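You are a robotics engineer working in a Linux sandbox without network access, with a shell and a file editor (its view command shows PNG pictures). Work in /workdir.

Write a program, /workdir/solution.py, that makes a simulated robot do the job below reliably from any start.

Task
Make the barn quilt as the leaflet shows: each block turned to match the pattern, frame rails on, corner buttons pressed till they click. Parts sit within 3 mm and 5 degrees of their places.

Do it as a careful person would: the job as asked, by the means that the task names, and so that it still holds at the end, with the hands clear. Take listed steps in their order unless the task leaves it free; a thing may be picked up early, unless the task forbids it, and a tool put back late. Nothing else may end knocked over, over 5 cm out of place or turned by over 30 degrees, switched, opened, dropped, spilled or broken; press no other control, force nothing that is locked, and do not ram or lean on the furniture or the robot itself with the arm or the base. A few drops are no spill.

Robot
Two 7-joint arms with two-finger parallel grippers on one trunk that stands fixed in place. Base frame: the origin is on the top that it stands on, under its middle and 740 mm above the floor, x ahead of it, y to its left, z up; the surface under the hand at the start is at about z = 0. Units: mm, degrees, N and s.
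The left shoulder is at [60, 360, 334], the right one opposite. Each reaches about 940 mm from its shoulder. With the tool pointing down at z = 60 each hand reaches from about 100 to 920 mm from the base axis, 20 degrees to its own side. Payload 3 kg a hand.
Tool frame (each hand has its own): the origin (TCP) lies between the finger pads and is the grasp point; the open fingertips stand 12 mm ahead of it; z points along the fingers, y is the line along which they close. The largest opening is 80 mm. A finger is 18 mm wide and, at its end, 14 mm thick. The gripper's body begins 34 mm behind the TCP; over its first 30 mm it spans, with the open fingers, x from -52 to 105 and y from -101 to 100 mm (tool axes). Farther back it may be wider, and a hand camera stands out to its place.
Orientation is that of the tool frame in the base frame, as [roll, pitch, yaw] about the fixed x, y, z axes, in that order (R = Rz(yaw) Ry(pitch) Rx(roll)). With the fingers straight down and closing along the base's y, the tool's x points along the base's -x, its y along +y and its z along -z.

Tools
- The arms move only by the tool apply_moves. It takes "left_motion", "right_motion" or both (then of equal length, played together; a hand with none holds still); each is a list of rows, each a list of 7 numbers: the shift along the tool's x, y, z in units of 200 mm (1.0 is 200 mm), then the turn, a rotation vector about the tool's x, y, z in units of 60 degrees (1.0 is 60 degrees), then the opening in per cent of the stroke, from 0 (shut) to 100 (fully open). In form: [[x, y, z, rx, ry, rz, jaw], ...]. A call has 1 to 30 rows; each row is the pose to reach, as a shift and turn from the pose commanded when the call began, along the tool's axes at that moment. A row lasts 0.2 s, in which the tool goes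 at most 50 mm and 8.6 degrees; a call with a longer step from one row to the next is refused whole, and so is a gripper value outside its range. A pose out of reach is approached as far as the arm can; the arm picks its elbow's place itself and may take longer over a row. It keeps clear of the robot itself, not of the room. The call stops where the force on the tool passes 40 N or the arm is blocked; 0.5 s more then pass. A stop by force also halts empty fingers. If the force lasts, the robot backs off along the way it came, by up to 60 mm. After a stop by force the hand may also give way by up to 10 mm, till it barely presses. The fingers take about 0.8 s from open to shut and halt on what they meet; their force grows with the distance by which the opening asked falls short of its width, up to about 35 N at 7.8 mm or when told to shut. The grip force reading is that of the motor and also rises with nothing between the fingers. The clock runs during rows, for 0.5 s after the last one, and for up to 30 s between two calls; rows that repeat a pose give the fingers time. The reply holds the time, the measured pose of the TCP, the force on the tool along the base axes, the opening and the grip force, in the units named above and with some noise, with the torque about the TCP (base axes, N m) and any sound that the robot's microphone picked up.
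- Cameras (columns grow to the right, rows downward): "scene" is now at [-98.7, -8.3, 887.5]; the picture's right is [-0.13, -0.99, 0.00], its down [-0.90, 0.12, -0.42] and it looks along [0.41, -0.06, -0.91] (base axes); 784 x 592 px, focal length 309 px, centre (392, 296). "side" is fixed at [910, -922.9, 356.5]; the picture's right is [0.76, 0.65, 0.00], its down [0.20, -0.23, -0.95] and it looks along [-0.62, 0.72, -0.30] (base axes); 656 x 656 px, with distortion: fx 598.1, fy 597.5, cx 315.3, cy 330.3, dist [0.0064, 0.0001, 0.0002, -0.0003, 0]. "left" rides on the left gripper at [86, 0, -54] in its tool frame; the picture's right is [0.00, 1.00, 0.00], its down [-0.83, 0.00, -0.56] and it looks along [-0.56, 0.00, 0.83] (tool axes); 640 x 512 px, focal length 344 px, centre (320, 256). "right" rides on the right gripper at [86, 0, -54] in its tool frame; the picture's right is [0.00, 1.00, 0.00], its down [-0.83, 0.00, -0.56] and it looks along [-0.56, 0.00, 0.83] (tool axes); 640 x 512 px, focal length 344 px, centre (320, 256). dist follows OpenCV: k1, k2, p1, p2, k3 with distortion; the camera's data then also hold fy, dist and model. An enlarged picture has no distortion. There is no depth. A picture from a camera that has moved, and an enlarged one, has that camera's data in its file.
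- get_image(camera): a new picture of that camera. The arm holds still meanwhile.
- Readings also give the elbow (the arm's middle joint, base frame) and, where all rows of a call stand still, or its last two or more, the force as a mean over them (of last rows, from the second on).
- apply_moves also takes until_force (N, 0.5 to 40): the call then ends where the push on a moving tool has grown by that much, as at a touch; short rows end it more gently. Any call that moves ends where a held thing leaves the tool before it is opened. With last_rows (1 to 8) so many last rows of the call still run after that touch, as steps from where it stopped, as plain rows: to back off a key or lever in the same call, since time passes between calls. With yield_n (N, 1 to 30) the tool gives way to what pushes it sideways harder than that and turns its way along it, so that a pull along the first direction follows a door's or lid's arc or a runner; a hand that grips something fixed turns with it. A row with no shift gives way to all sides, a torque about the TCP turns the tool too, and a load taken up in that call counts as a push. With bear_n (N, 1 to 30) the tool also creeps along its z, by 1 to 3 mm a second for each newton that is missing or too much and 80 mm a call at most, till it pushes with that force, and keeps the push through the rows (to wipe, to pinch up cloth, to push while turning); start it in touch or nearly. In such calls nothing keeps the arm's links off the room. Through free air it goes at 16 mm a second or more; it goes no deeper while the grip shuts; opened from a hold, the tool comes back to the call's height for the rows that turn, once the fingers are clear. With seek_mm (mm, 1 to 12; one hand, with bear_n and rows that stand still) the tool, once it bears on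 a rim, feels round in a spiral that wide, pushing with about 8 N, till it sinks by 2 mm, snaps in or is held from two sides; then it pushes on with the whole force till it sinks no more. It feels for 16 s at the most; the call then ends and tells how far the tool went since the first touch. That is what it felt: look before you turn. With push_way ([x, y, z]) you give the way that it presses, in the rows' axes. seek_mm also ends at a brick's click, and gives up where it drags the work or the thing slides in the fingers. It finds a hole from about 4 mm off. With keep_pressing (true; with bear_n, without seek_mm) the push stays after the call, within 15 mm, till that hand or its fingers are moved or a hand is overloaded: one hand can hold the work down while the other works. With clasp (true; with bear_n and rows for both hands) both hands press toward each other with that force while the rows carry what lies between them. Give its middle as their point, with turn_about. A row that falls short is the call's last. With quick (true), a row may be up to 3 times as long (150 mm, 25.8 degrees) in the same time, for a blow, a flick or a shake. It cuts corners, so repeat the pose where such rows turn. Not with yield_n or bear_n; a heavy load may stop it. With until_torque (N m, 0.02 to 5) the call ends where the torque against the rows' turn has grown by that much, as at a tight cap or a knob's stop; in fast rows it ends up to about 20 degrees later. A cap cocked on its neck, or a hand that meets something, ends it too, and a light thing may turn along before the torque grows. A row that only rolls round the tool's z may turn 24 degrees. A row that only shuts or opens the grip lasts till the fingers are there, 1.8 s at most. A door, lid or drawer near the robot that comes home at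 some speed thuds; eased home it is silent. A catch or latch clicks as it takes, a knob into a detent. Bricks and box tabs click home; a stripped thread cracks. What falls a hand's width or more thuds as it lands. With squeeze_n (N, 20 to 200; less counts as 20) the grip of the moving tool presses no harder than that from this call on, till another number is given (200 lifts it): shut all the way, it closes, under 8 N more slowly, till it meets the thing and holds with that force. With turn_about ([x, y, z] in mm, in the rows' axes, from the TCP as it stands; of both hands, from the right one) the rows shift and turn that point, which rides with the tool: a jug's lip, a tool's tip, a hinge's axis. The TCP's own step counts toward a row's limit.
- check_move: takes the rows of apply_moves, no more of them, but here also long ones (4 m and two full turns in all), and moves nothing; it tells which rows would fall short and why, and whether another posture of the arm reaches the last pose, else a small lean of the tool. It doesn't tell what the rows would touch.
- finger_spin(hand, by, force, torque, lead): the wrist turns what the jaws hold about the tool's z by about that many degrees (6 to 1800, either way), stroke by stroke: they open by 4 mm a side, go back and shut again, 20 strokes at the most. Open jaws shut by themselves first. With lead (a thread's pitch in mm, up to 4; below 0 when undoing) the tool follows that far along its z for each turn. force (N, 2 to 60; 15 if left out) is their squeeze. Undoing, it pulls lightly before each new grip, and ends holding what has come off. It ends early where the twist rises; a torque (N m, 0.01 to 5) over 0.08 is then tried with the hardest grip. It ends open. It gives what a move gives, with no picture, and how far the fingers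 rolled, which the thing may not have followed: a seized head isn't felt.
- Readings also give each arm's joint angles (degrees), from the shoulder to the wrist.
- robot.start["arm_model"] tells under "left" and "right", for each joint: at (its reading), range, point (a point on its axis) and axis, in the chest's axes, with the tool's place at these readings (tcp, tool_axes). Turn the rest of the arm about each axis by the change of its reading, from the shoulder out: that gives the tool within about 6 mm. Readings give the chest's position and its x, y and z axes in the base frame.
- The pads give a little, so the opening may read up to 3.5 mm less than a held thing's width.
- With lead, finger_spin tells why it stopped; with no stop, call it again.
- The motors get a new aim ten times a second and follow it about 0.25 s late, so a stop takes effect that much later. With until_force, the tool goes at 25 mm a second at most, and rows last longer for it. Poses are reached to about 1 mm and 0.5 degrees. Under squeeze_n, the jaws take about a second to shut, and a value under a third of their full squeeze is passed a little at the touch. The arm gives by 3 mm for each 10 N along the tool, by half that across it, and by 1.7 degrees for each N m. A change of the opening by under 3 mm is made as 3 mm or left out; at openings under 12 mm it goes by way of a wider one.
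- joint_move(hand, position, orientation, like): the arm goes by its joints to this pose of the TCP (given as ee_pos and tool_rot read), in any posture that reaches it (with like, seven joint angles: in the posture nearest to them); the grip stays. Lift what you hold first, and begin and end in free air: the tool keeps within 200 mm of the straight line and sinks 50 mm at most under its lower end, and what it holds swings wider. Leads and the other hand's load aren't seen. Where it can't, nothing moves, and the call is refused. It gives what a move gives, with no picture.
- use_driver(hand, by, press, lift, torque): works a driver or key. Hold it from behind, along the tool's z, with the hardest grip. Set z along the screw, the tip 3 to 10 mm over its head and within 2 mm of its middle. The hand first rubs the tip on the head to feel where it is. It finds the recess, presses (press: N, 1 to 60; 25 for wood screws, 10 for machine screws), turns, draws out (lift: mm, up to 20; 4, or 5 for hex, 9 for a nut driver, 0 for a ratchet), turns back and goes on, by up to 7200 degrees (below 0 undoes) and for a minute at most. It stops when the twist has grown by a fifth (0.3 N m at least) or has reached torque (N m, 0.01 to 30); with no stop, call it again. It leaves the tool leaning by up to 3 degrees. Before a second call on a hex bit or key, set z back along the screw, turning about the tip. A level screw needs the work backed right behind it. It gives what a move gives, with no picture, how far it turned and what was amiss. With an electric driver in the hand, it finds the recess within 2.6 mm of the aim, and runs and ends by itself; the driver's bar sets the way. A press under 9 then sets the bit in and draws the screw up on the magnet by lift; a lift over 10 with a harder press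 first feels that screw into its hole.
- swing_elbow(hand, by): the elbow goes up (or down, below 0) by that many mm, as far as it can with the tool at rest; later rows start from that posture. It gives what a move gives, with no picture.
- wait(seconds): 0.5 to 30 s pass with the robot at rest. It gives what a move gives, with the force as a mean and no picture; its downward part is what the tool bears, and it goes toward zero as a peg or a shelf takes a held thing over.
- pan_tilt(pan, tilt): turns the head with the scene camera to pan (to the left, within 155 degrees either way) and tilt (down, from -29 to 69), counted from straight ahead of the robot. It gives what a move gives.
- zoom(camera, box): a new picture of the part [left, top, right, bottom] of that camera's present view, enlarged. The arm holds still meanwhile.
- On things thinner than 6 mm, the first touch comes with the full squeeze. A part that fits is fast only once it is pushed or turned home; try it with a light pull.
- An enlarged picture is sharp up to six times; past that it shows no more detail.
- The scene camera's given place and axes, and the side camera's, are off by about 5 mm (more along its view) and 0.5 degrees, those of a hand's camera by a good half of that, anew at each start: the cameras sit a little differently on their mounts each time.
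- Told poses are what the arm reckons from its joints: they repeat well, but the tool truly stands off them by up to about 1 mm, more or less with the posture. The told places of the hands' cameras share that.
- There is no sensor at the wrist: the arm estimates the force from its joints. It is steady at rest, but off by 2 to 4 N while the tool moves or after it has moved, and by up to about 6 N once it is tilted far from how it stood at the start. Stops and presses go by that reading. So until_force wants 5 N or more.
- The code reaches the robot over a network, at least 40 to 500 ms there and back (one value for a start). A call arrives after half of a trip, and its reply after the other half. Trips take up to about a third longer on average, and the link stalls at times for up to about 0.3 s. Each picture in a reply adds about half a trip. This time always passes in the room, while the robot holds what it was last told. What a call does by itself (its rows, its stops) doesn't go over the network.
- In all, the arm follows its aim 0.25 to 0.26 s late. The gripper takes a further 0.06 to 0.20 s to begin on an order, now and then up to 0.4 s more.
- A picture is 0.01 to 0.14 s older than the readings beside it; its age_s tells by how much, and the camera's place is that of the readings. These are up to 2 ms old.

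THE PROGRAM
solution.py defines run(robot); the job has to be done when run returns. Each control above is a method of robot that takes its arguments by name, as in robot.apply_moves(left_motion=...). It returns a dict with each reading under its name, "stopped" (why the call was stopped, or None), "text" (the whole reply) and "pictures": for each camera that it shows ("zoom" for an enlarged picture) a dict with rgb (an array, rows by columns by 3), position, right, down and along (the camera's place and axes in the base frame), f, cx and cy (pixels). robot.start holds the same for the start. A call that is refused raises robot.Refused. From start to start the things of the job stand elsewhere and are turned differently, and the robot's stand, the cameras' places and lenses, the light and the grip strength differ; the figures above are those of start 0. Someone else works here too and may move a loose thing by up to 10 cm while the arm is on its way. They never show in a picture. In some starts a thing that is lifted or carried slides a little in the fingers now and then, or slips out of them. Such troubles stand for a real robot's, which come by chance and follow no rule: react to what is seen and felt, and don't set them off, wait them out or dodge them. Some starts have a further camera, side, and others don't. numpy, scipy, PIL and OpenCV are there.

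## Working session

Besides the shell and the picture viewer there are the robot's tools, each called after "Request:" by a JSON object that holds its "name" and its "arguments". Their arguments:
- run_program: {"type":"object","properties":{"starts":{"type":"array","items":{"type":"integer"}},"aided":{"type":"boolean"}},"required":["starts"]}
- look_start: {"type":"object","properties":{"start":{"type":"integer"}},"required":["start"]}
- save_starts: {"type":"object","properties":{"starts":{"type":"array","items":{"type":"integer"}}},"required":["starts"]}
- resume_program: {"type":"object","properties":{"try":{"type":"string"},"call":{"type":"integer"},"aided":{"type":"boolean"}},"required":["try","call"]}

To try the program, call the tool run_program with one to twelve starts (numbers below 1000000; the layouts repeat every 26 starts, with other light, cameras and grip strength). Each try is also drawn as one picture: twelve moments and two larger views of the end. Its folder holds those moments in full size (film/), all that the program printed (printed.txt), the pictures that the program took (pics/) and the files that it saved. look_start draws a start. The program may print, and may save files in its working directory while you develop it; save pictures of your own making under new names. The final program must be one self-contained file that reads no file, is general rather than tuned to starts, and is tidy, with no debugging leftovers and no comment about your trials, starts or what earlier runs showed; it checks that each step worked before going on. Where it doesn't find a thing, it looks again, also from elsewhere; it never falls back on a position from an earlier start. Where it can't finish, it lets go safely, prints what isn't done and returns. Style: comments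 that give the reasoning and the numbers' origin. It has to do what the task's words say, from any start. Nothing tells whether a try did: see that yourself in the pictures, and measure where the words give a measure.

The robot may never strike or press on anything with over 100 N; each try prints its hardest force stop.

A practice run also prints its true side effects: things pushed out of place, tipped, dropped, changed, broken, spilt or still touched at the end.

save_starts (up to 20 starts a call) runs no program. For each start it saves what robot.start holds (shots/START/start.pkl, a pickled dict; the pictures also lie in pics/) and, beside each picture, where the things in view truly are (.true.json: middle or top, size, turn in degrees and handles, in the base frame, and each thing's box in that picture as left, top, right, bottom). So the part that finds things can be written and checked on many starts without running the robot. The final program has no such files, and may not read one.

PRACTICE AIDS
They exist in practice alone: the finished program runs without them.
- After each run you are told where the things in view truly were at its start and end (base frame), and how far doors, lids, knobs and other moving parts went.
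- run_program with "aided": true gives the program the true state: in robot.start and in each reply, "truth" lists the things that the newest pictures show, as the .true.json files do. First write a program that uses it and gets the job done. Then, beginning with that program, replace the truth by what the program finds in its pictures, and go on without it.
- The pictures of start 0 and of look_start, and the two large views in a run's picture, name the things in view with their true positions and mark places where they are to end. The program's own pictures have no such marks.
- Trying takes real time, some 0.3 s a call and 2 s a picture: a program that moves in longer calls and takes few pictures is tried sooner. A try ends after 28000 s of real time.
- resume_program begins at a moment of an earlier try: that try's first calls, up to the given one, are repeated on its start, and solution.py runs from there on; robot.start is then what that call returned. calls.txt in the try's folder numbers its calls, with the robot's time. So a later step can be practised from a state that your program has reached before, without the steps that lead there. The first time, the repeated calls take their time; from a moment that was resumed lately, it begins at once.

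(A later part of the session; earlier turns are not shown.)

```bash
cd /workdir; cat src/a_base.py src/b_kit.py src/c_arm.py
```

```text
"""Assemble the barn quilt on its backing board, in the order of the leaflet.

The head camera gives a rough map of the table.  Each part is then measured with a hand camera,
taken by a grasp that a model of the arms finds reachable both where the part lies and at its
place, measured again in the fingers against the board, set down, pressed home and checked.
Lengths are in mm, angles in degrees, forces in N; poses are 4 x 4 matrices in the base frame.
"""
import copy
import itertools
import re

import cv2
import numpy as np
from scipy.spatial.transform import Rotation

RANDOM = np.random.default_rng(0)


class Setback(Exception):
    """A step did not work; the job looks again and goes on another way."""


# ---------------------------------------------------------------------------------- geometry

def pose(position=(0, 0, 0), rotation=None):
    T = np.eye(4)
    T[:3, 3] = position
    if rotation is not None:
        T[:3, :3] = rotation
    return T


def shift(x=0.0, y=0.0, z=0.0):
    return pose((x, y, z))


def turn(axis, degrees):
    """A turn about axis 0, 1 or 2 (x, y, z); an array of angles gives a stack of poses."""
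    angle = np.radians(degrees)
    i, j = (axis + 1) % 3, (axis + 2) % 3
    T = np.zeros(np.shape(angle) + (4, 4))
    T[..., axis, axis] = T[..., 3, 3] = 1
    T[..., i, i] = T[..., j, j] = np.cos(angle)
    T[..., j, i] = np.sin(angle)
    T[..., i, j] = -np.sin(angle)
    return T


def flat(x, y, yaw, z=0.0):
    """The pose of something that lies level."""
    return shift(x, y, z) @ turn(2, yaw)


def nudge(step):
    """The pose of a small step: three shifts, then a rotation vector in radians."""
    return pose(step[:3], Rotation.from_rotvec(step[3:]).as_matrix())


def step_of(T):
    return np.r_[T[:3, 3], Rotation.from_matrix(T[:3, :3]).as_rotvec()]


def inverse(T):
    return np.linalg.inv(T)


def apply(T, points):
    """Points (n x 3) carried by one pose or by a stack of them."""
    return points @ np.swapaxes(T[..., :3, :3], -1, -2) + T[..., None, :3, 3]


def yaw_of(T):
    return np.degrees(np.arctan2(T[..., 1, 0], T[..., 0, 0]))


def lean_of(T):
    return np.degrees(np.arccos(np.clip(T[2, 2], -1, 1)))


def wrap(angle, period=360.0):
    return (angle + period / 2) % period - period / 2


def gap(A, B):
    """How far apart two poses are over the table."""
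    return float(np.hypot(*(A[:2, 3] - B[:2, 3])))


def angle_between(A, B):
    return np.degrees(np.linalg.norm(step_of(inverse(A) @ B)[3:]))


def pose_distance(A, B):
    """One measure for shift and turn, in which 10 degrees count as 20 mm."""
    return np.linalg.norm((A - B)[..., :3, :] * [80, 80, 80, 1], axis=(-1, -2))


def levelled(T, z=0.0):
    return flat(*T[:2, 3], yaw_of(T), z)


def footprint(points):
    return cv2.convexHull(np.float32(points[:, :2]))


def overlap(points, others):
    """The area of the table that two convex solids both cover."""
    return cv2.intersectConvexConvex(footprint(points), footprint(others))[0]


def lattice(*axes):
    return np.array(list(itertools.product(*axes)), float)


def box_corners(half_x, half_y, *heights):
    return lattice((-half_x, half_x), (-half_y, half_y), heights)


def circle(radius, *heights, sides=20):
    angle = np.linspace(0, 2 * np.pi, sides, endpoint=False)
    return np.vstack([np.c_[radius * np.cos(angle), radius * np.sin(angle), np.full(sides, z)]
                      for z in heights])


# ----------------------------------------------------------------------------------- the kit

# The colour classes of pixels.  PALE wood and the BACKGROUND occur only in sketches of a model.
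TABLE, WHITE, WOOD, YELLOW, RED, BLUE, GREEN, UNSEEN, PALE, BACKGROUND = range(10)
NEW = UNSEEN + 1      # is added to the class of a pixel that no known thing accounts for

# Sizes are those of models fitted to close pictures of the kit.  Every thing has its origin in
# the middle of its underside.
BOARD_HALF, BOARD_TOP = 100.0, 12.0
STUD_HALF, STUD_TOP = 13.0, 24.0      # the ribs are as high; both end in a 2 mm chamfer
PITCH, FRAME = 50.0, 87.5             # from stud to stud; from the middle to the ribs and pins
QUILT_TOP = 32.0                      # seated blocks and rails, and the bare pins
QUARTERS = turn(2, np.arange(4) * 90.0)


class Kind:
    """A kind of part: its shape, its colours and the turns that leave it looking the same."""

    def __init__(self, name, colour, half, height, period, white_patch=None):
        self.name, self.colour, self.half, self.height = name, colour, np.array(half), height
        self.period, self.round = period, colour == WHITE
        # Rounded edges are taken as chamfers: 0.5 mm on blocks and rails, about 1 mm on buttons.
        if self.round:
            self.corners = np.r_[circle(half[0], 1.2, height - 2), circle(half[0] - 1.2, 0), circle(half[0] - 0.8, height)]
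        else:
            self.corners = np.r_[box_corners(*half, 0.5, height - 0.5), box_corners(*(self.half - 0.5), 0, height)]
        self.patch, self.pieces = None, [(self.corners, colour)]      # convex pieces in the order of painting
        if white_patch:
            self.patch = np.c_[np.array(white_patch) * self.half, np.full(len(white_patch), height)]
            self.pieces.append((self.patch, WHITE))
        self.top, self.top_colours = self._top_face()
        self.skin, self.normals = self._skin()
        self.foot = self._rim(0.0, -2.0)
        self.turns = turn(2, np.arange(0.0, 360, period))

    def nearest_turn(self, T, other):
        """Of the poses in which the part looks as it does at T, the one most like another pose."""
        spin = yaw_of(inverse(T) @ other)
        return T @ turn(2, spin if self.round else spin - wrap(spin, self.period))

    def _top_face(self):
        counts = (15, 3) if self.half[0] > 2 * self.half[1] else (6, 6)
        axes = [np.linspace(2.5 - h, h - 2.5, n) for h, n in zip(self.half, counts)]
        points = lattice(*axes, [self.height])
        if self.round:
            points = points[np.hypot(points[:, 0], points[:, 1]) < self.half[0] - 1.5]
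        points = points[np.abs(self._depth_in_patch(points)) > 2]
        return points, self.colours_at(points)

    def _depth_in_patch(self, points):
        if self.patch is None:
            return np.full(len(points), -np.inf)
        return np.array([cv2.pointPolygonTest(footprint(self.patch), tuple(p[:2]), True) for p in points])

    def colours_at(self, points):
        return np.where((self._depth_in_patch(points) > 0) & (points[:, 2] == self.height), WHITE, self.colour)

    def _skin(self):
        """Points about 10 mm apart on all faces, out to the edges, and outward normals as long as
        a quarter of their share of area."""
        half, points, normals = np.r_[self.half, self.height / 2], [], []
        spread = [np.linspace(0.6 / h - 1, 1 - 0.6 / h, 2 * max(int(h // 10) + 1, 2)) for h in half]
        for axis, side in itertools.product(range(3), (-1, 1)):
            face = lattice(*spread[:axis], [side], *spread[axis + 1:])
            outward = np.tile(side * np.eye(3)[axis], (len(face), 1))
            if self.round:      # the square is drawn in to a circle
                face[:, :2] *= (np.abs(face[:, :2]).max(1) / np.hypot(face[:, 0], face[:, 1]))[:, None]
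                outward = outward if axis == 2 else face * [1, 1, 0]
            points.append((face + [0, 0, 1]) * half)
            normals.append(outward * half.prod() / half[axis] / len(face))
        return np.vstack(points), np.vstack(normals)

    def _rim(self, z, grow):
        if self.round:
            return circle(self.half[0] + grow, z, sides=12)
        points = lattice(np.linspace(-1, 1, 7), np.linspace(-1, 1, 5), [0])
        points = points[np.abs(points).max(1) == 1]
        return points * [*(self.half + grow), 0] + [0, 0, z]


CENTRE = Kind("yellow block", YELLOW, (24.5, 24.5), 20.0, 90)
STRIPED = Kind("blue striped block", BLUE, (24.5, 24.5), 20.0, 360, [(0, -1), (1, -1), (1, 1), (0, 1)])
TRIANGLE = Kind("red triangle block", RED, (24.5, 24.5), 20.0, 360, [(1, -1), (1, 1), (-1, 1)])
RAIL = Kind("frame rail", GREEN, (74.5, 12.0), 20.0, 180)
BUTTON = Kind("corner button", WHITE, (12.1, 12.1), 31.0, 30)
STEPS = (CENTRE, STRIPED, TRIANGLE, RAIL, BUTTON)     # the leaflet's steps 2 to 6

# The places on the board.  The leaflet's view from above has the blue halves and the red
# corners toward the yellow block, so every white patch (+x, +y of its part) points outward.
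PLACES = {CENTRE: [shift(0, 0, BOARD_TOP)],
          STRIPED: list(QUARTERS @ shift(PITCH, 0, BOARD_TOP)),
          TRIANGLE: list(QUARTERS @ shift(PITCH, PITCH, BOARD_TOP)),
          RAIL: list(QUARTERS @ shift(0, FRAME, BOARD_TOP)),
          BUTTON: list(QUARTERS @ shift(FRAME, FRAME, BOARD_TOP))}


def chamfered(half_x, half_y):
    return np.r_[box_corners(half_x, half_y, STUD_TOP - 2), box_corners(half_x - 2, half_y - 2, STUD_TOP)]


# What stands on the bare board at each kind of place: its pale head, in the frame of the part.
PEGS = {CENTRE: chamfered(STUD_HALF, STUD_HALF), STRIPED: chamfered(STUD_HALF, STUD_HALF),
        TRIANGLE: chamfered(STUD_HALF, STUD_HALF), RAIL: chamfered(50, 4),
        BUTTON: np.r_[circle(3.5, QUILT_TOP - 1, sides=10), circle(2.6, QUILT_TOP, sides=10)]}
PEGS = {kind: corners - [0, 0, BOARD_TOP] for kind, corners in PEGS.items()}
SLAB = box_corners(BOARD_HALF, BOARD_HALF, 0, BOARD_TOP)
BOARD_FACE = lattice(*[np.linspace(-94, 94, 9)] * 2, [BOARD_TOP])


class Part:
    """A loose part; blur is the size in mm of a pixel of the picture that it was measured in."""

    def __init__(self, kind, T, blur=0.0):
        self.kind, self.T, self.blur = kind, T, blur

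    def corners(self):
        return apply(self.T, self.kind.corners)

    def meets(self, other):
        return gap(self.T, other.T) < 150 and overlap(self.corners(), other.corners()) > 120

    def astray(self):
        """Whether it lies any other way than flat on the table with its top up."""
        return apply(self.T, self.kind.foot)[:, 2].max() > 5

    def toppled(self):
        return lean_of(self.T) > 45

    def upper_side(self):
        """The direction in its own frame, as a yaw, of the side that a toppled part turns up."""
        side = np.degrees(np.arctan2(self.T[2, 1], self.T[2, 0]))
        return side if self.kind.round else side - wrap(side, 90)

    def stance(self):
        """A frame on the face that is underneath, with z up and y across the part where the
        fingers can span it, and the part's half sizes in that frame."""
        tip = turn(1, 90 * round(lean_of(self.T) / 90))
        side = turn(2, self.upper_side() if 45 < lean_of(self.T) < 135 else 0)
        half = np.r_[self.kind.half, self.kind.height / 2] @ np.abs(tip if self.kind.round else side @ tip)[:3, :3]
        if half[1] > STROKE / 2:
            tip, half = tip @ turn(2, 90), half[[1, 0, 2]]
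        return shift(z=self.kind.height / 2) @ side @ tip @ shift(z=-half[2]), half

    def rests(self):
        """Attitudes, standing on z = 0, in which to set it down, each with a cost.  The hand can
        turn it by a quarter at the most; let go within 30 degrees of a face, it falls onto that."""
        if not self.toppled():
            return [(np.eye(4), 0)]
        upside_down = lean_of(self.T) > 135
        attitudes = [(turn(1, -short - 90 * upside_down) @ turn(2, -side), short / 6) for short in (0, 15, 28)
                     for side in ((0, 180) if upside_down else (self.upper_side(),))]
        return [(shift(z=-apply(T, self.kind.corners)[:, 2].min()) @ T, cost) for T, cost in attitudes]


class Place:
    def __init__(self, kind, on_board):
        self.kind, self.on_board, self.filled = kind, on_board, False
        self.pressed_again = False


class Board:
    def __init__(self, T):
        self.T = T
        self.places = [Place(kind, T) for kind in STEPS for T in PLACES[kind]]

    def open_places(self, kind=None):
        return [p for p in self.places if not p.filled and kind in (None, p.kind)]

    def place_under(self, part):
        """The open place that a part has dropped into, fully or in part; or None.  Its corners
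        may be 5 mm off over the table, since its neighbours hide much of its outline."""
        for place in self.open_places(part.kind):
            seat = part.kind.nearest_turn(self.T @ place.on_board, part.T)
            if np.abs(apply(seat, part.kind.corners) - part.corners())[:, :2].max() < 5 and part.T[2, 3] < STUD_TOP:
                return place
        return None

    def seated(self):
        return [Part(place.kind, self.T @ place.on_board) for place in self.places if place.filled]

    def solids(self):
        """The convex pieces of the board as it is now, in its own frame."""
        return [SLAB] + [apply(p.on_board, p.kind.corners if p.filled else PEGS[p.kind]) for p in self.places]

    def pieces(self, view):
        """Convex pieces with their colours, in the order in which to paint them for a view.
        The upright sides of the pegs are too dark against the board to give an edge."""
        eye, sides, tops = apply(inverse(self.T), view.T[None, :3, 3])[0], [], []
        for place in sorted(self.places, key=lambda place: -gap(place.on_board, shift(*eye))):
            kind, T = place.kind, place.on_board
            if not place.filled:
                peg = [(apply(T, np.r_[PEGS[kind], PEGS[kind] * [1, 1, 0]]), UNSEEN), (apply(T, PEGS[kind]), PALE)]
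                sides += peg
                tops += peg[1:] * kind.round
            else:
                sides.append((apply(T, kind.corners), kind.colour))
                top = kind.corners[kind.corners[:, 2] + BOARD_TOP > QUILT_TOP - 1] if not kind.round else np.r_[
                    kind.corners[kind.corners[:, 2] > 20], circle(kind.half[0], QUILT_TOP - BOARD_TOP)]
                tops += [(apply(T, top), kind.colour)] + [(apply(T, points), colour) for points, colour in kind.pieces[1:]]
        return [(SLAB, WOOD)] + sides + sorted(tops, key=lambda piece: piece[0][:, 2].max() > QUILT_TOP + 1)


# ---------------------------------------------------------------------------------- the arms

# Both arms are Franka arms: its published link table (a, d, alpha) and joint ranges.
SHOULDERS = {"left": np.array([60.0, 360.0]), "right": np.array([60.0, -360.0])}
OTHER = {"left": "right", "right": "left"}
LINKS = np.array([turn(0, alpha) @ shift(a, 0, d) for a, d, alpha in (
    (0, 333, 0), (0, 0, -90), (0, 316, 90), (82.5, 0, 90), (-82.5, 384, -90), (0, 0, 90), (88, 0, 90))])
FLANGE_TO_TCP = {"left": shift(z=207) @ turn(2, 225), "right": shift(z=207) @ turn(2, 135)}
LOWEST = np.array([-164.0, -99, -164, -174, -164, 1, -164]) + 2.5      # 2.5 degrees to spare
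HIGHEST = np.array([164.0, 99, 164, -6, 164, 213, 164]) - 2.5
# How the robot counts the same joints: mirrored on the left, with other zeros at the wrist.
SIGNS = {"left": np.array([-1, 1, -1, -1, -1, -1, -1]), "right": np.array([1, 1, 1, -1, 1, -1, 1])}
ZEROS = {"left": np.array([0, 0, 0, 0, 0, 180, -45]), "right": np.array([0, 0, 0, 0, 0, 180, 45])}
FINGERS_DOWN = turn(1, 180)

# Spheres (x, y, z, radius) that fill the links as the cameras show them; 8 is the tool frame.
BALLS = {
    0: [(0, 0, 25, 73), (0, 0, 85, 63), (0, 0, 130, 57), (-80, 35, 30, 66), (-80, -35, 30, 66), (-55, 0, 70, 62)],
    1: [(0, 0, -170, 56), (0, -10, -125, 56), (0, -35, -80, 56), (0, -62, -40, 56), (0, -75, 0, 57), (0, -30, 0, 57)],
    2: [(0, 0, 30, 57), (0, 0, 75, 57), (0, -40, 62, 56), (0, -80, 35, 56), (0, -125, 10, 56), (0, -170, 0, 56)],
    3: [(0, 0, -100, 56), (20, 15, -65, 56), (50, 35, -35, 56), (82.5, 56, 0, 57), (82.5, 25, 0, 57)],
    4: [(0, 0, 25, 57), (0, 0, 56, 57), (-32, 35, 35, 56), (-62, 65, 15, 56), (-82.5, 100, 0, 56)],
    5: [(0, 0, -230, 56), (0, 15, -190, 52), (0, 45, -150, 42), (0, 72, -110, 34), (0, 85, -70, 34),
        (0, 85, -35, 38), (0, 80, 0, 48), (0, 40, 0, 46)],
    6: [(0, 0, 10, 48), (45, 5, 10, 46), (88, 35, 0, 48), (88, -10, 0, 46)],
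    7: [(0, 0, 78, 46)],
    8: [(92, 0, -62, 22), (70, 0, -85, 10), (50, 0, -100, 10), (-40, 0, -62, 20), (55, 0, -122, 24)]
    + [(0, y, z, 31) for y in (-72, -36, 0, 36, 72) for z in (-62, -92)]}
BALL_LINK = np.concatenate([[link] * len(balls) for link, balls in BALLS.items()])
BALL_CENTRE, BALL_RADIUS = np.hsplit(np.vstack(list(BALLS.values())), [3])
BALL_RADIUS = BALL_RADIUS[:, 0]
CAMERA_BALL = int(np.argmax(BALL_LINK == 8))
# The edges of the gripper's body, of the box on its back and of the camera that face the table.
HAND_UNDERSIDE = np.r_[lattice((-20, 20), np.linspace(-100, 100, 11), [-34]),
                       lattice((-31, 31), np.linspace(-100, 100, 11), [-55]),
                       lattice([-53], (-18, 0, 18), (-44, -62, -80)),
                       lattice((80, 106), (-16, 0, 16), (-42, -62))]
STROKE, FINGERTIP, FINGER_HALF, FINGER_THICK = 80.0, 12.0, 9.0, 14.0
CAMERA = shift(86, 0, -54) @ turn(1, -34.2) @ turn(2, 90)


def finger_points(opening):
    """Points on both fingers; behind its pad a finger flares out by 16 mm."""
    pad = lattice((-FINGER_HALF, 0, FINGER_HALF), (0, FINGER_THICK / 2, FINGER_THICK), (FINGERTIP, 4, -6))
    one = np.r_[pad, lattice((-11, 11), (14, 30), [-30])] + [0, opening / 2, 0]
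    return np.r_[one, one * [1, -1, 1]]


def hand_points(opening):
    """The fingers and, with 3 mm to spare, the underside of the gripper."""
    return np.r_[finger_points(opening), HAND_UNDERSIDE + [0, 0, 3]]


def tool_pose(position, yaw, tilt=0.0):
    """Fingers down with the camera opposite to yaw; a tilt above 0 lifts the camera."""
    return shift(*position) @ turn(2, yaw) @ FINGERS_DOWN @ turn(1, tilt)


def heading(T):
    """The yaw of a tool pose, from its closing line, which stays level in any tilt."""
    return np.degrees(np.arctan2(-T[..., 0, 1], T[..., 1, 1]))


def link_frames(hand, q):
    """The frames of the base, the seven links and the tool for postures q (... x 7)."""
    joints = LINKS @ turn(2, q)
    frames = np.empty(np.shape(q)[:-1] + (9, 4, 4))
    frames[..., 0, :, :] = shift(*SHOULDERS[hand], 1)
    for i in range(7):
        frames[..., i + 1, :, :] = frames[..., i, :, :] @ joints[..., i, :, :]
    frames[..., 8, :, :] = frames[..., 7, :, :] @ FLANGE_TO_TCP[hand]
    return frames


def tool_at(hand, q):
    return link_frames(hand, q)[..., 8, :, :]


def ball_centres(frames):
    return np.concatenate([apply(frames[..., link, :, :], BALL_CENTRE[BALL_LINK == link]) for link in BALLS], -2)


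def apart(hand, q, other):
    """How far any bit of the arm is from where it is in another posture.  The joint angles
    don't tell: with the upper arm upright, the first and third joints stand in for each other."""
    first, second = ball_centres(link_frames(hand, np.array([q, other])))[:, BALL_LINK >= 3]
    return np.linalg.norm(first - second, axis=1).max()


def reach(hand, q, goals, rounds, lowest=LOWEST, highest=HIGHEST):
    """Postures near q (n x 7) for the goal poses, by least joint motion as the robot's own
    control does it, and whether they get there.  A radian counts as 200 mm."""
    q = np.array(q, float)
    busy = np.arange(len(q))
    for remaining in range(rounds, -1, -1):
        frames = link_frames(hand, q[busy])
        tool, goal = frames[:, 8], goals[busy]
        twist = np.cross(tool[:, :3, :3], goal[:, :3, :3], axis=1).sum(2) / 2
        error = np.c_[goal[:, :3, 3] - tool[:, :3, 3], 200 * twist]
        size = np.linalg.norm(error, axis=1)
        off = (size > 0.7) | ((tool[:, :3, :3] * goal[:, :3, :3]).sum((1, 2)) < 0)
        busy, frames, error, size = busy[off], frames[off], error[off], size[off]
        if not len(busy) or not remaining:
            break
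        error *= np.minimum(1, 120 / np.maximum(size, 1))[:, None]
        axes = frames[:, 1:8, :3, 2]
        J = np.concatenate([np.cross(axes, frames[:, 8:, :3, 3] - frames[:, 1:8, :3, 3]), 200 * axes], 2)
        for _ in range(2):      # the second pass leaves out the joints that are at a stop
            pull = np.linalg.solve(np.swapaxes(J, 1, 2) @ J + 100 * np.eye(6), error[..., None])
            step = np.degrees((J @ pull)[..., 0])
            stuck = ((q[busy] <= lowest) & (step < 0)) | ((q[busy] >= highest) & (step > 0))
            if not stuck.any():
                break
            J[stuck] = 0
        q[busy] = np.clip(q[busy] + step, lowest, highest)
    arrived = np.ones(len(q), bool)
    arrived[busy] = False
    return q, arrived


def first_guess(hand, goals, swing):
    """An elbow-up posture toward each goal, with the elbow swung aside by about so much."""
    wrist = goals[:, :2, 3] - 207 * goals[:, :2, 2] - SHOULDERS[hand]
    azimuth = np.degrees(np.arctan2(wrist[:, 1], wrist[:, 0]))
    stretch = np.clip((np.hypot(*wrist.T) - 300) / 500, 0, 1)
    q = np.zeros((len(goals), 7))
    q[:, 0], q[:, 1], q[:, 2] = azimuth - swing, 15 + 45 * stretch, 0.8 * swing
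    q[:, 3], q[:, 4], q[:, 5] = -160 + 100 * stretch, -swing, 165 - 50 * stretch
    q = np.clip(q, LOWEST, HIGHEST)
    flange = link_frames(hand, q)[:, 8]
    along_x = (goals[:, :3, 0] * flange[:, :3, 0]).sum(1) + (goals[:, :3, 1] * flange[:, :3, 1]).sum(1)
    along_y = (goals[:, :3, 0] * flange[:, :3, 1]).sum(1) - (goals[:, :3, 1] * flange[:, :3, 0]).sum(1)
    q[:, 6] = np.degrees(np.arctan2(along_y, along_x))
    return np.clip(q, LOWEST, HIGHEST)


def between(A, B, stride=40.0, angle=8.0):
    """Poses on the straight way from A to B, B included."""
    step = step_of(inverse(A) @ B)
    count = max(1, np.linalg.norm(step[:3]) / stride, np.degrees(np.linalg.norm(step[3:])) / angle)
    count = int(np.ceil(count))
    return [A @ nudge(step * k / count) for k in range(1, count + 1)]


def along(start, waypoints, stride=40.0):
    return [T for A, B in zip([start] + list(waypoints), waypoints) for T in between(A, B, stride)]
```

```bash
cd /workdir; cat src/d_vision.py
```

```text
# ------------------------------------------------------------------------------------ vision

# Colour classes by log(R/G) and log(B/G) less those of the table, which takes out the cast of
# camera and light: the middle of each class and its spread.
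HUES = np.array([(0, 0, 0.07), (0.19, -0.11, 0.08), (0.44, -0.45, 0.11), (0.42, -1.5, 0.22),
                 (1.45, -0.12, 0.25), (-0.26, 0.58, 0.14), (-0.31, -0.42, 0.12)], np.float32)


class Camera:
    """What has been learnt about one camera: its true mount and how it shows the table."""

    def __init__(self):
        self.mount = np.eye(4)      # the true pose in the frame of the told one
        self.calibrated = False
        self.table_hue = None

    def label(self, rgb):
        logs = np.log(rgb + 6)
        hue = np.dstack([logs[..., 0] - logs[..., 1], logs[..., 2] - logs[..., 1]])
        self.follow_table(hue[::4, ::4][rgb[::4, ::4, 1] > 60])
        hue -= self.table_hue
        misfit = [((hue[..., 0] - a) ** 2 + (hue[..., 1] - b) ** 2) / spread ** 2 for a, b, spread in HUES]
        return np.argmin(misfit, 0).astype(np.uint8)

    def follow_table(self, hues):
        """Of the pale colours the table's is the bluest; later pictures only correct it."""
        if self.table_hue is None:
            pale = hues[np.abs(hues).max(1) < 0.42]
            bluish = pale[:, 1] - pale[:, 0]
            self.table_hue = np.median(pale[bluish >= np.percentile(bluish, 88)], 0)
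        for _ in range(2):
            table = hues[np.linalg.norm(hues - self.table_hue, axis=1) < 0.08]
            if len(table) > 1500:
                self.table_hue = np.median(table, 0)


class View:
    """A picture with its camera's pose and the colour class of each pixel."""

    def __init__(self, picture, camera):
        axes = np.c_[picture["right"], picture["down"], picture["along"]]
        self.told = pose(picture["position"], Rotation.from_matrix(axes).as_matrix())
        self.camera, self.focal = camera, picture["f"]
        self.centre = np.array([picture["cx"], picture["cy"]]) - 0.5      # pixel centres at whole numbers
        self.rgb = cv2.GaussianBlur(picture["rgb"].astype(np.float32), (0, 0), 0.8)
        self.labels = camera.label(self.rgb)

    @property
    def T(self):
        return self.told @ self.camera.mount

    def local(self, points):
        T = self.T
        return (points - T[:3, 3]) @ T[:3, :3]

    def pixels(self, local):
        return self.centre + self.focal * local[..., :2] / np.maximum(local[..., 2:], 1)

    def read(self, pixels):
        height, width = self.labels.shape
        u, v = np.rint(pixels[..., 0]).astype(int), np.rint(pixels[..., 1]).astype(int)
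        inside = (u >= 0) & (u < width) & (v >= 0) & (v < height)
        return np.where(inside, self.labels[v * inside, u * inside], UNSEEN)

    def labels_at(self, points):
        return self.read(self.pixels(self.local(points)))

    def paint(self, points, label):
        """Give a class to what the convex hull of these points covers."""
        local = self.local(points)
        local = local[local[:, 2] > 10]
        if len(local) > 2:
            hull = cv2.convexHull(np.rint(np.clip(self.pixels(local), -2e4, 2e4)).astype(np.int32))
            cv2.fillConvexPoly(self.labels, hull, int(label))

    def hide(self, points):
        self.paint(points, UNSEEN)

    def sketch(self, T, pieces):
        """The view as it would be if it showed nothing but a thing at pose T."""
        view = copy.copy(self)
        view.labels = np.full_like(self.labels, BACKGROUND)
        for corners, colour in pieces:
            view.paint(apply(T, corners), colour)
        return view

    def hide_balls(self, centres, radii):
        for centre, radius in zip(centres, radii):
            sight = centre - self.T[:3, 3]
            distance = np.linalg.norm(sight)
            if distance > 1.1 * radius:
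                across = np.linalg.svd(sight[None])[2][1:]
                rim = circle(radius * distance / np.sqrt(distance ** 2 - radius ** 2), 0, sides=14)
                self.hide(centre + rim[:, :2] @ across)

    def without(self, solids):
        """This view with some more things hidden."""
        view = copy.copy(self)
        view.labels = self.labels.copy()
        for points in solids:
            view.hide(points)
        return view


def outline_points(view, T, corners):
    """Points 5 px apart along the outline of a convex solid (in its frame), and the outward normals."""
    local = view.local(apply(T, corners))
    if local[:, 2].min() < 5:
        return np.zeros((0, 3)), np.zeros((0, 2))
    pixels = view.pixels(local)
    hull = cv2.convexHull(pixels.astype(np.float32), returnPoints=False)[:, 0]
    first, second = hull, np.roll(hull, -1)
    sides = pixels[second] - pixels[first]
    lengths = np.hypot(*sides.T)
    counts = np.clip(lengths // 5, lengths > 1.5, 60).astype(int)
    side = np.repeat(np.arange(len(hull)), counts)
    share = (np.arange(len(side)) - (np.cumsum(counts) - counts)[side] + 0.5) / counts[side]
    points = corners[first[side]] + share[:, None] * (corners[second] - corners[first])[side]
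    return points, sides[side, ::-1] * [1, -1] / lengths[side, None]


def find_edges(view, pixels, normals, inner, outer, span):
    """Along each normal, the strongest step from the inner to the outer class within span pixels.
    Gives the offsets, and where a step was found and where it could have been seen."""
    offsets = np.arange(-span - 5, span + 6)
    line = (pixels[:, None] + offsets[:, None] * normals[:, None]).astype(np.float32)
    labels = view.read(line)
    rgb = cv2.remap(view.rgb, line[..., 0], line[..., 1], cv2.INTER_LINEAR)
    within = labels == np.where(inner == PALE, WOOD, inner)[:, None]
    beyond = np.where((outer == BACKGROUND)[:, None], ~within & (labels != UNSEEN), labels == outer[:, None])

    def window(values, *shifts):
        return sum(values[:, 5 + k:6 + k + 2 * span] for k in shifts)

    fits = window(within.astype(int), -4, -3, -2) + window(beyond.astype(int), 2, 3, 4) == 6
    before, after = window(rgb, -3, -2, -1), window(rgb, 1, 2, 3)
    contrast = np.log((before + 18) / (after + 18))
    strength = fits * np.where(((inner == PALE) & (outer == WOOD))[:, None], contrast.mean(2) - 0.1, np.abs(contrast).max(2))
    rows, best = np.arange(len(line)), strength.argmax(1)
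    profile = (rgb * (before - after)[rows, best][:, None]).sum(2)
    slope = profile[:, :-2] - profile[:, 2:]
    peak = best + 2 + slope[rows[:, None], best[:, None] + np.arange(2, 7)].argmax(1)
    a, b, c = (slope[rows, peak + k] for k in (-1, 0, 1))
    fraction = np.clip(0.5 * (a - c) / np.minimum(a - 2 * b + c, -1e-3), -1, 1)
    visible = (labels[:, span + 1:span + 10] != UNSEEN).all(1)
    return offsets[peak + 1] + fraction, strength[rows, best] > 0.1, visible


class Edges:
    """The edges that a view shows within span mm of those in a sketch of a thing at pose T."""

    def __init__(self, view, T, pieces, span):
        sketch = view.sketch(T, pieces)
        pieces = [piece for piece in pieces if piece[1] != UNSEEN]
        traced = [outline_points(view, T, corners) for corners, _ in pieces]
        points, normals = (np.vstack(column) for column in zip(*traced))
        inner = np.repeat([colour for _, colour in pieces], [len(each) for each, _ in traced])
        local = view.local(apply(T, points))
        pixels = view.pixels(local)
        outer = sketch.read(pixels + 3 * normals)
        keep = (sketch.read(pixels - 1.5 * normals) == inner) & (sketch.read(pixels + 1.5 * normals) == outer)
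        keep &= (outer != inner) & (outer != UNSEEN) & (outer != PALE) & (view.read(pixels) != UNSEEN)
        self.view, self.visible, self.scale = view, 0, 1.0
        self.points, self.normals, self.targets = points[:0], normals[:0], pixels[:0]
        if keep.any():
            self.scale = view.focal / np.median(local[keep, 2])
            self.span = int(np.clip(span * self.scale, 2, 40))
            offsets, found, visible = find_edges(view, pixels[keep], normals[keep], inner[keep], outer[keep], self.span)
            self.visible = max(visible.sum(), found.sum())
            self.points, self.normals = points[keep][found], normals[keep][found]
            self.targets = pixels[keep][found] + offsets[found, None] * self.normals

    def misfit(self, T):
        """The misses in pixels, and their change with a step of the thing and of the camera."""
        local = self.view.local(apply(T, self.points))
        miss = ((self.targets - self.view.pixels(local)) * self.normals).sum(1)
        gain = np.c_[self.normals, -(self.normals * local[:, :2]).sum(1) / local[:, 2]] * self.view.focal / local[:, 2:]
        in_thing = gain @ self.view.T[:3, :3].T @ T[:3, :3]
        return miss, np.c_[in_thing, np.cross(self.points, in_thing)], -np.c_[gain, np.cross(local, gain)]


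def misfits(edges, T):
    return [np.concatenate(column) for column in zip(*(each.misfit(T) for each in edges))]


def weights(miss, scale):
    """Cauchy weights; neighbouring points share their errors, so each counts as 1.5 px uncertain."""
    return 1 / (1 + (miss / scale) ** 2) / 1.5 ** 2


def doubt(shifts, turns):
    """The weights of a prior with these standard deviations in mm and degrees."""
    return np.diag(1 / np.r_[shifts, np.radians(turns)] ** 2)


class Fit:
    """The pose near a guess at which a thing's outlines lie on the edges in some views.
    share: the part of the visible outline that was found; spread: the doubt left in each axis."""

    def __init__(self, views, guess, pieces, prior, spans=(6, 3, 1.5)):
        self.T = guess
        for span in spans:
            edges = [Edges(view, self.T, pieces, span) for view in views]
            for scale in np.maximum(0.5, span * edges[0].scale * np.array([0.5, 0.25, 0.12, 0.06])):
                miss, J, _ = misfits(edges, self.T)
                weighted = J.T * weights(miss, scale)
                normal = weighted @ J + prior
                self.T = self.T @ nudge(np.linalg.solve(normal, weighted @ miss - prior @ step_of(inverse(guess) @ self.T)))
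        self.count = int((np.abs(misfits(edges, self.T)[0]) < 1.5).sum())
        self.visible = sum(each.visible for each in edges)
        self.share = self.count / max(self.visible, 12)
        self.spread = np.sqrt(np.diag(np.linalg.inv(normal)))


def calibrate(camera, views, board):
    """Fit the camera's mount and the level board's pose to views of it from several sides."""
    loose = doubt([8, 8, 5], [1, 1, 4])
    starts = [Fit([view], board.T, board.pieces(view), loose, (14, 8, 4, 2)) for view in views]
    edges = [Edges(view, fit.T, board.pieces(view), 1.2) for view, fit in zip(views, starts) if fit.share > 0.5]
    if len(edges) < 2:
        return False
    prior = np.zeros((12, 12))
    prior[:6, :6] = doubt([50, 50, 0.002], [0.002, 0.002, 20])
    prior[6:, 6:] = doubt([0.4, 0.4, 0.6], [0.04] * 3)      # a tenth of the told doubt: see below
    first = board.T = flat(*starts[0].T[:2, 3], yaw_of(starts[0].T))
    # The arm's own error of up to 1 mm is common to all points of a view, so the pictures
    # are worth some ten times less than their points suggest; the prior is tightened instead.
    for scale in (20, 20, 10, 5, 3, 3):
        miss, of_board, of_camera = misfits(edges, board.T)
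        J = np.c_[of_board, of_camera]
        weighted = J.T * weights(miss, scale)
        drift = np.r_[step_of(inverse(first) @ board.T), step_of(camera.mount)]
        step = np.linalg.solve(weighted @ J + prior, weighted @ miss - prior @ drift)
        board.T, camera.mount = board.T @ nudge(step[:6]), camera.mount @ nudge(step[6:])
    camera.calibrated = True
    return True


def votes(count, **worth):
    """A table of what each colour class is worth at each of count points."""
    table = np.full((count, UNSEEN + 1), worth.pop("others", 0.0), np.float32)
    table[:, UNSEEN] = 0
    for name, value in worth.items():
        table[:, {"table": TABLE, "white": WHITE, "wood": WOOD}[name]] = value
    return table


def best_turns(view, points, table, centres, yaws):
    """For a pattern of points put level at each centre: the best mean vote and its yaw."""
    turned = (apply(turn(2, yaws), points) @ view.T[:3, :3]).astype(np.float32)
    origins = view.local(centres).astype(np.float32)
    chunks = np.array_split(origins, 1 + len(origins) * turned.size // 1500000)
    scores = np.concatenate([table[np.arange(len(points)), view.read(view.pixels(c[:, None, None] + turned))].mean(2)
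                             for c in chunks])
    return scores.max(1), yaws[scores.argmax(1)]


def pattern(kind):
    """A part's top has to show its colours, and no table may show where its foot is."""
    top = votes(len(kind.top), others=-1.0)
    top[np.arange(len(top)), kind.top_colours] = 1
    foot = votes(len(kind.foot), table=-1.0, white=float(kind.patch is not None))
    foot[:, kind.colour] = 1
    return np.r_[kind.top, kind.foot], np.r_[top, foot]


def grid_over(polygon, stride):
    """A level grid over a convex polygon's bounds, and which of its nodes lie inside."""
    low, high = polygon.min(0), polygon.max(0)
    nodes = np.dstack(np.meshgrid(np.arange(low[0], high[0], stride), np.arange(low[1], high[1], stride), [0.0]))
    inside = np.zeros(nodes.shape[:2], np.uint8)
    cv2.fillConvexPoly(inside, cv2.convexHull(np.int32((polygon - low) / stride)), 1)
    return nodes, inside > 0


def opened(mask, size):
    return cv2.morphologyEx(mask.astype(np.uint8), cv2.MORPH_OPEN, np.ones((size, size)))


LYING_LEVEL = doubt([10, 10, 0.5], [0.2, 0.2, 10])


def find_parts(view, kind, area, z=0.0):
    """The parts of a kind that lie the right way up at height z within a convex area."""
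    nodes, inside = grid_over(area, 3.0)
    labels = view.labels_at(nodes + [0, 0, z + kind.height])
    seeds = cv2.dilate(opened(labels == kind.colour, 3), np.ones((3, 3))) > 0
    centres = nodes[seeds & inside & (labels != TABLE)] + [0, 0, z]
    if not len(centres):
        return []
    yaws = np.zeros(1) if kind.round else np.arange(0, kind.period, 4.0 if kind is RAIL else 9.0)
    scores, yaws = best_turns(view, *pattern(kind), centres, yaws)
    found = []
    while scores.max() > 0.5:
        k = scores.argmax()
        guess = flat(*centres[k, :2], yaws[k], z)
        scores[(np.abs(apply(inverse(guess), centres)[:, :2]) < kind.half + 0.7 * kind.half[1]).all(1)] = 0
        fit = Fit([view], guess, kind.pieces, LYING_LEVEL, (12, 6, 2))
        if fit.share > 0.55 and fit.count > 13 and fit.spread[:2].max() < 3 and all(gap(fit.T, T) > 15 for T in found):
            found.append(flat(*fit.T[:2, 3], yaw_of(fit.T), z))
    return found


def find_board(view, board, area):
    """The fit of the board within a convex area, or None; its yaw is taken nearest the last one."""
    around = apply(QUARTERS, lattice([BOARD_HALF + 12], np.linspace(-90, 90, 7), [0])).reshape(-1, 3)
    bare = not any(place.filled for place in board.places)
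    table = np.r_[votes(len(BOARD_FACE), others=-1.0 if bare else 1.0, wood=1.0, table=-1.0),
                  votes(len(around), wood=-1.0, table=1.0)]
    nodes, inside = grid_over(area, 7.0)
    covered = ~np.isin(view.labels_at(nodes + [0, 0, BOARD_TOP]), (TABLE, UNSEEN))
    centres = nodes[inside & (cv2.blur(np.float32(covered), (15, 15)) > 0.6)]
    if not len(centres):
        return None
    scores, yaws = best_turns(view, np.r_[BOARD_FACE, around], table, centres, yaw_of(board.T) + np.arange(-45, 45, 5.0))
    k = scores.argmax()
    fit = Fit([view], flat(*centres[k, :2], yaws[k]), board.pieces(view), doubt([10, 10, 2], [0.3, 0.3, 5]), (10, 6, 3, 1.5))
    return fit if scores[k] > 0.35 and fit.share > 0.35 else None


STRAY_SIGHT = 240.0      # a part that fell is looked at from this far


def with_news(view, kind, known):
    """A copy of a view in which NEW is added to the class of each pixel that has a colour of this
    kind of part where none of the known parts accounts for it."""
    marked = view.without([])
    for colour in {kind.colour, *kind.top_colours}:
        rest = view.without([part.corners() for part in known if part.kind.colour == colour] +
                            [apply(part.T, part.kind.patch) for part in known if colour == WHITE and part.kind.patch is not None])
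        marked.labels[opened(rest.labels == colour, 4) > 0] += NEW
    return marked


def find_stray(views, kind, area, ground):
    """The pose of a part that may lie any way on the ground, from views marked by with_news; or
    None.  A crowd of poses is bred to cover the new pixels, and the best is fitted to the edges."""
    nodes, inside = grid_over(area, 5.0)
    nodes = (nodes[inside][:, None] + lattice([0], [0], (8, 18, 28, 38, 48))).reshape(-1, 3)
    labels = np.array([view.labels_at(nodes) for view in views])
    support = (labels >= NEW).sum(0) - 2 * (labels == TABLE).sum(0) - 9 * (ground.over(nodes) < 0)
    if support.max() < 1:
        return None
    colours, rows = kind.colours_at(kind.skin), np.arange(len(kind.skin))
    table = np.full((len(rows), 2 * NEW), -1.0)
    table[:, UNSEEN], table[rows, colours], table[rows, colours + NEW] = 0, 0.2, 1
    middle = shift(z=kind.height / 2)

    def worth(poses):
        """About 1 for a part whose top shows as it should; less if it floats or is sunk in something."""
        points, normals = apply(poses, kind.skin), kind.normals @ np.swapaxes(poses[:, :3, :3], 1, 2)
        total = np.zeros(len(poses))
        for view in views:
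            sight = view.T[:3, 3] - points
            distance = np.linalg.norm(sight, axis=2, keepdims=True)
            shown = np.maximum((normals * sight / distance ** 3).sum(2), 0) * STRAY_SIGHT ** 2
            shown *= (ground.over(points + 5 * sight / distance) > 0) & (ground.over(points + 15 * sight / distance) > 0)
            total += (shown * table[rows, view.labels_at(points)]).sum(1)
        height = ground.over(apply(poses @ middle, 0.85 * apply(inverse(middle), kind.skin)))
        return total / len(views) / kind.half.prod() - np.clip(-height, 0, 4).mean(1) / 2 - np.maximum(height.min(1) - 4, 0) / 30

    count = 2400
    crowd = turn(2, RANDOM.uniform(0, 360, count)) @ turn(1, RANDOM.choice((0, 0, 15, 30, 90, 90, 180), count))
    crowd = crowd @ turn(2, 90 * RANDOM.integers(4, size=count))
    crowd[:, :3, 3] = RANDOM.choice(nodes[support == support.max()], count)
    crowd = crowd @ inverse(middle)
    levers = np.array([kind.half[1], kind.half[0], kind.half[0]])
    for size in np.geomspace(8, 0.7, 16):      # mm; the turns move the ends by as much
        best = crowd[np.argsort(-worth(crowd))[:int(12 * size)]]
        steps = np.tile(np.eye(4), (700, 1, 1))
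        steps[:, :3, 3] = RANDOM.normal(0, 0.6 * size, (700, 3))
        steps[:, :3, :3] = Rotation.from_rotvec(RANDOM.normal(0, size, (700, 3)) / levers).as_matrix()
        crowd = np.r_[best, RANDOM.choice(best, 700) @ middle @ steps @ inverse(middle)]
    plain = [view.without([]) for view in views]
    for view in plain:
        view.labels %= NEW
    # A rail is nearly as high as it is wide, so only its edges tell how it is rolled.
    roll = np.degrees(np.arctan2(best[0, 2, 1], best[0, 2, 2]))
    starts = best[0] @ middle @ turn(0, [-roll, 90 - roll, 0] if kind is RAIL else [0]) @ inverse(middle)
    fits = [Fit(plain, T, kind.pieces, doubt([3, 3, 3], [6, 6, 6]), (5, 3, 1.5, 1)) for T in starts]
    fit = max(fits, key=lambda fit: fit.share + 0.1 * (lean_of(fit.T) < 30))
    bred, fitted = worth(np.array([best[0], fit.T]))
    print("worth", bred, fitted, [(round(fit.share, 2), round(lean_of(fit.T))) for fit in fits])
    if bred < 0.25 or fit.share < 0.35:
        return None
    return right_way_up(plain, kind, fit.T if fitted > 0.75 * bred else best[0])      # hidden edges mislead a fit


def right_way_up(views, kind, T):
    """A part without a pattern has the same outline upside down; its socket, a dark spot in the
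    middle of the underside, tells which it is.  With neither face in view the top is taken to be up."""
    if kind.patch is not None:
        return T
    flipped = T @ shift(z=kind.height) @ turn(0, 180)
    facing, k, view = max(((U[:3, 2] @ sight / np.linalg.norm(sight), k, view) for k, U in enumerate((T, flipped))
                           for view in views for sight in [view.T[:3, 3] - U[:3, 3]]), key=lambda option: option[0])
    shown, other = (T, flipped) if k == 0 else (flipped, T)
    points = np.r_[circle(1.5, kind.height, sides=6), lattice((-2, 0, 2), np.array([-1, 1]) * (kind.half[1] - 4), [kind.height])]
    pixels = np.float32(view.pixels(view.local(apply(shown, points))))
    light = cv2.remap(view.rgb, pixels[None, :, 0], pixels[None, :, 1], cv2.INTER_LINEAR)[0].sum(1)
    print("socket", facing, np.median(light[:6]) / max(np.median(light[6:]), 1), lean_of(shown))
    return other if facing > 0.3 and np.median(light[:6]) < 0.8 * np.median(light[6:]) else shown
```

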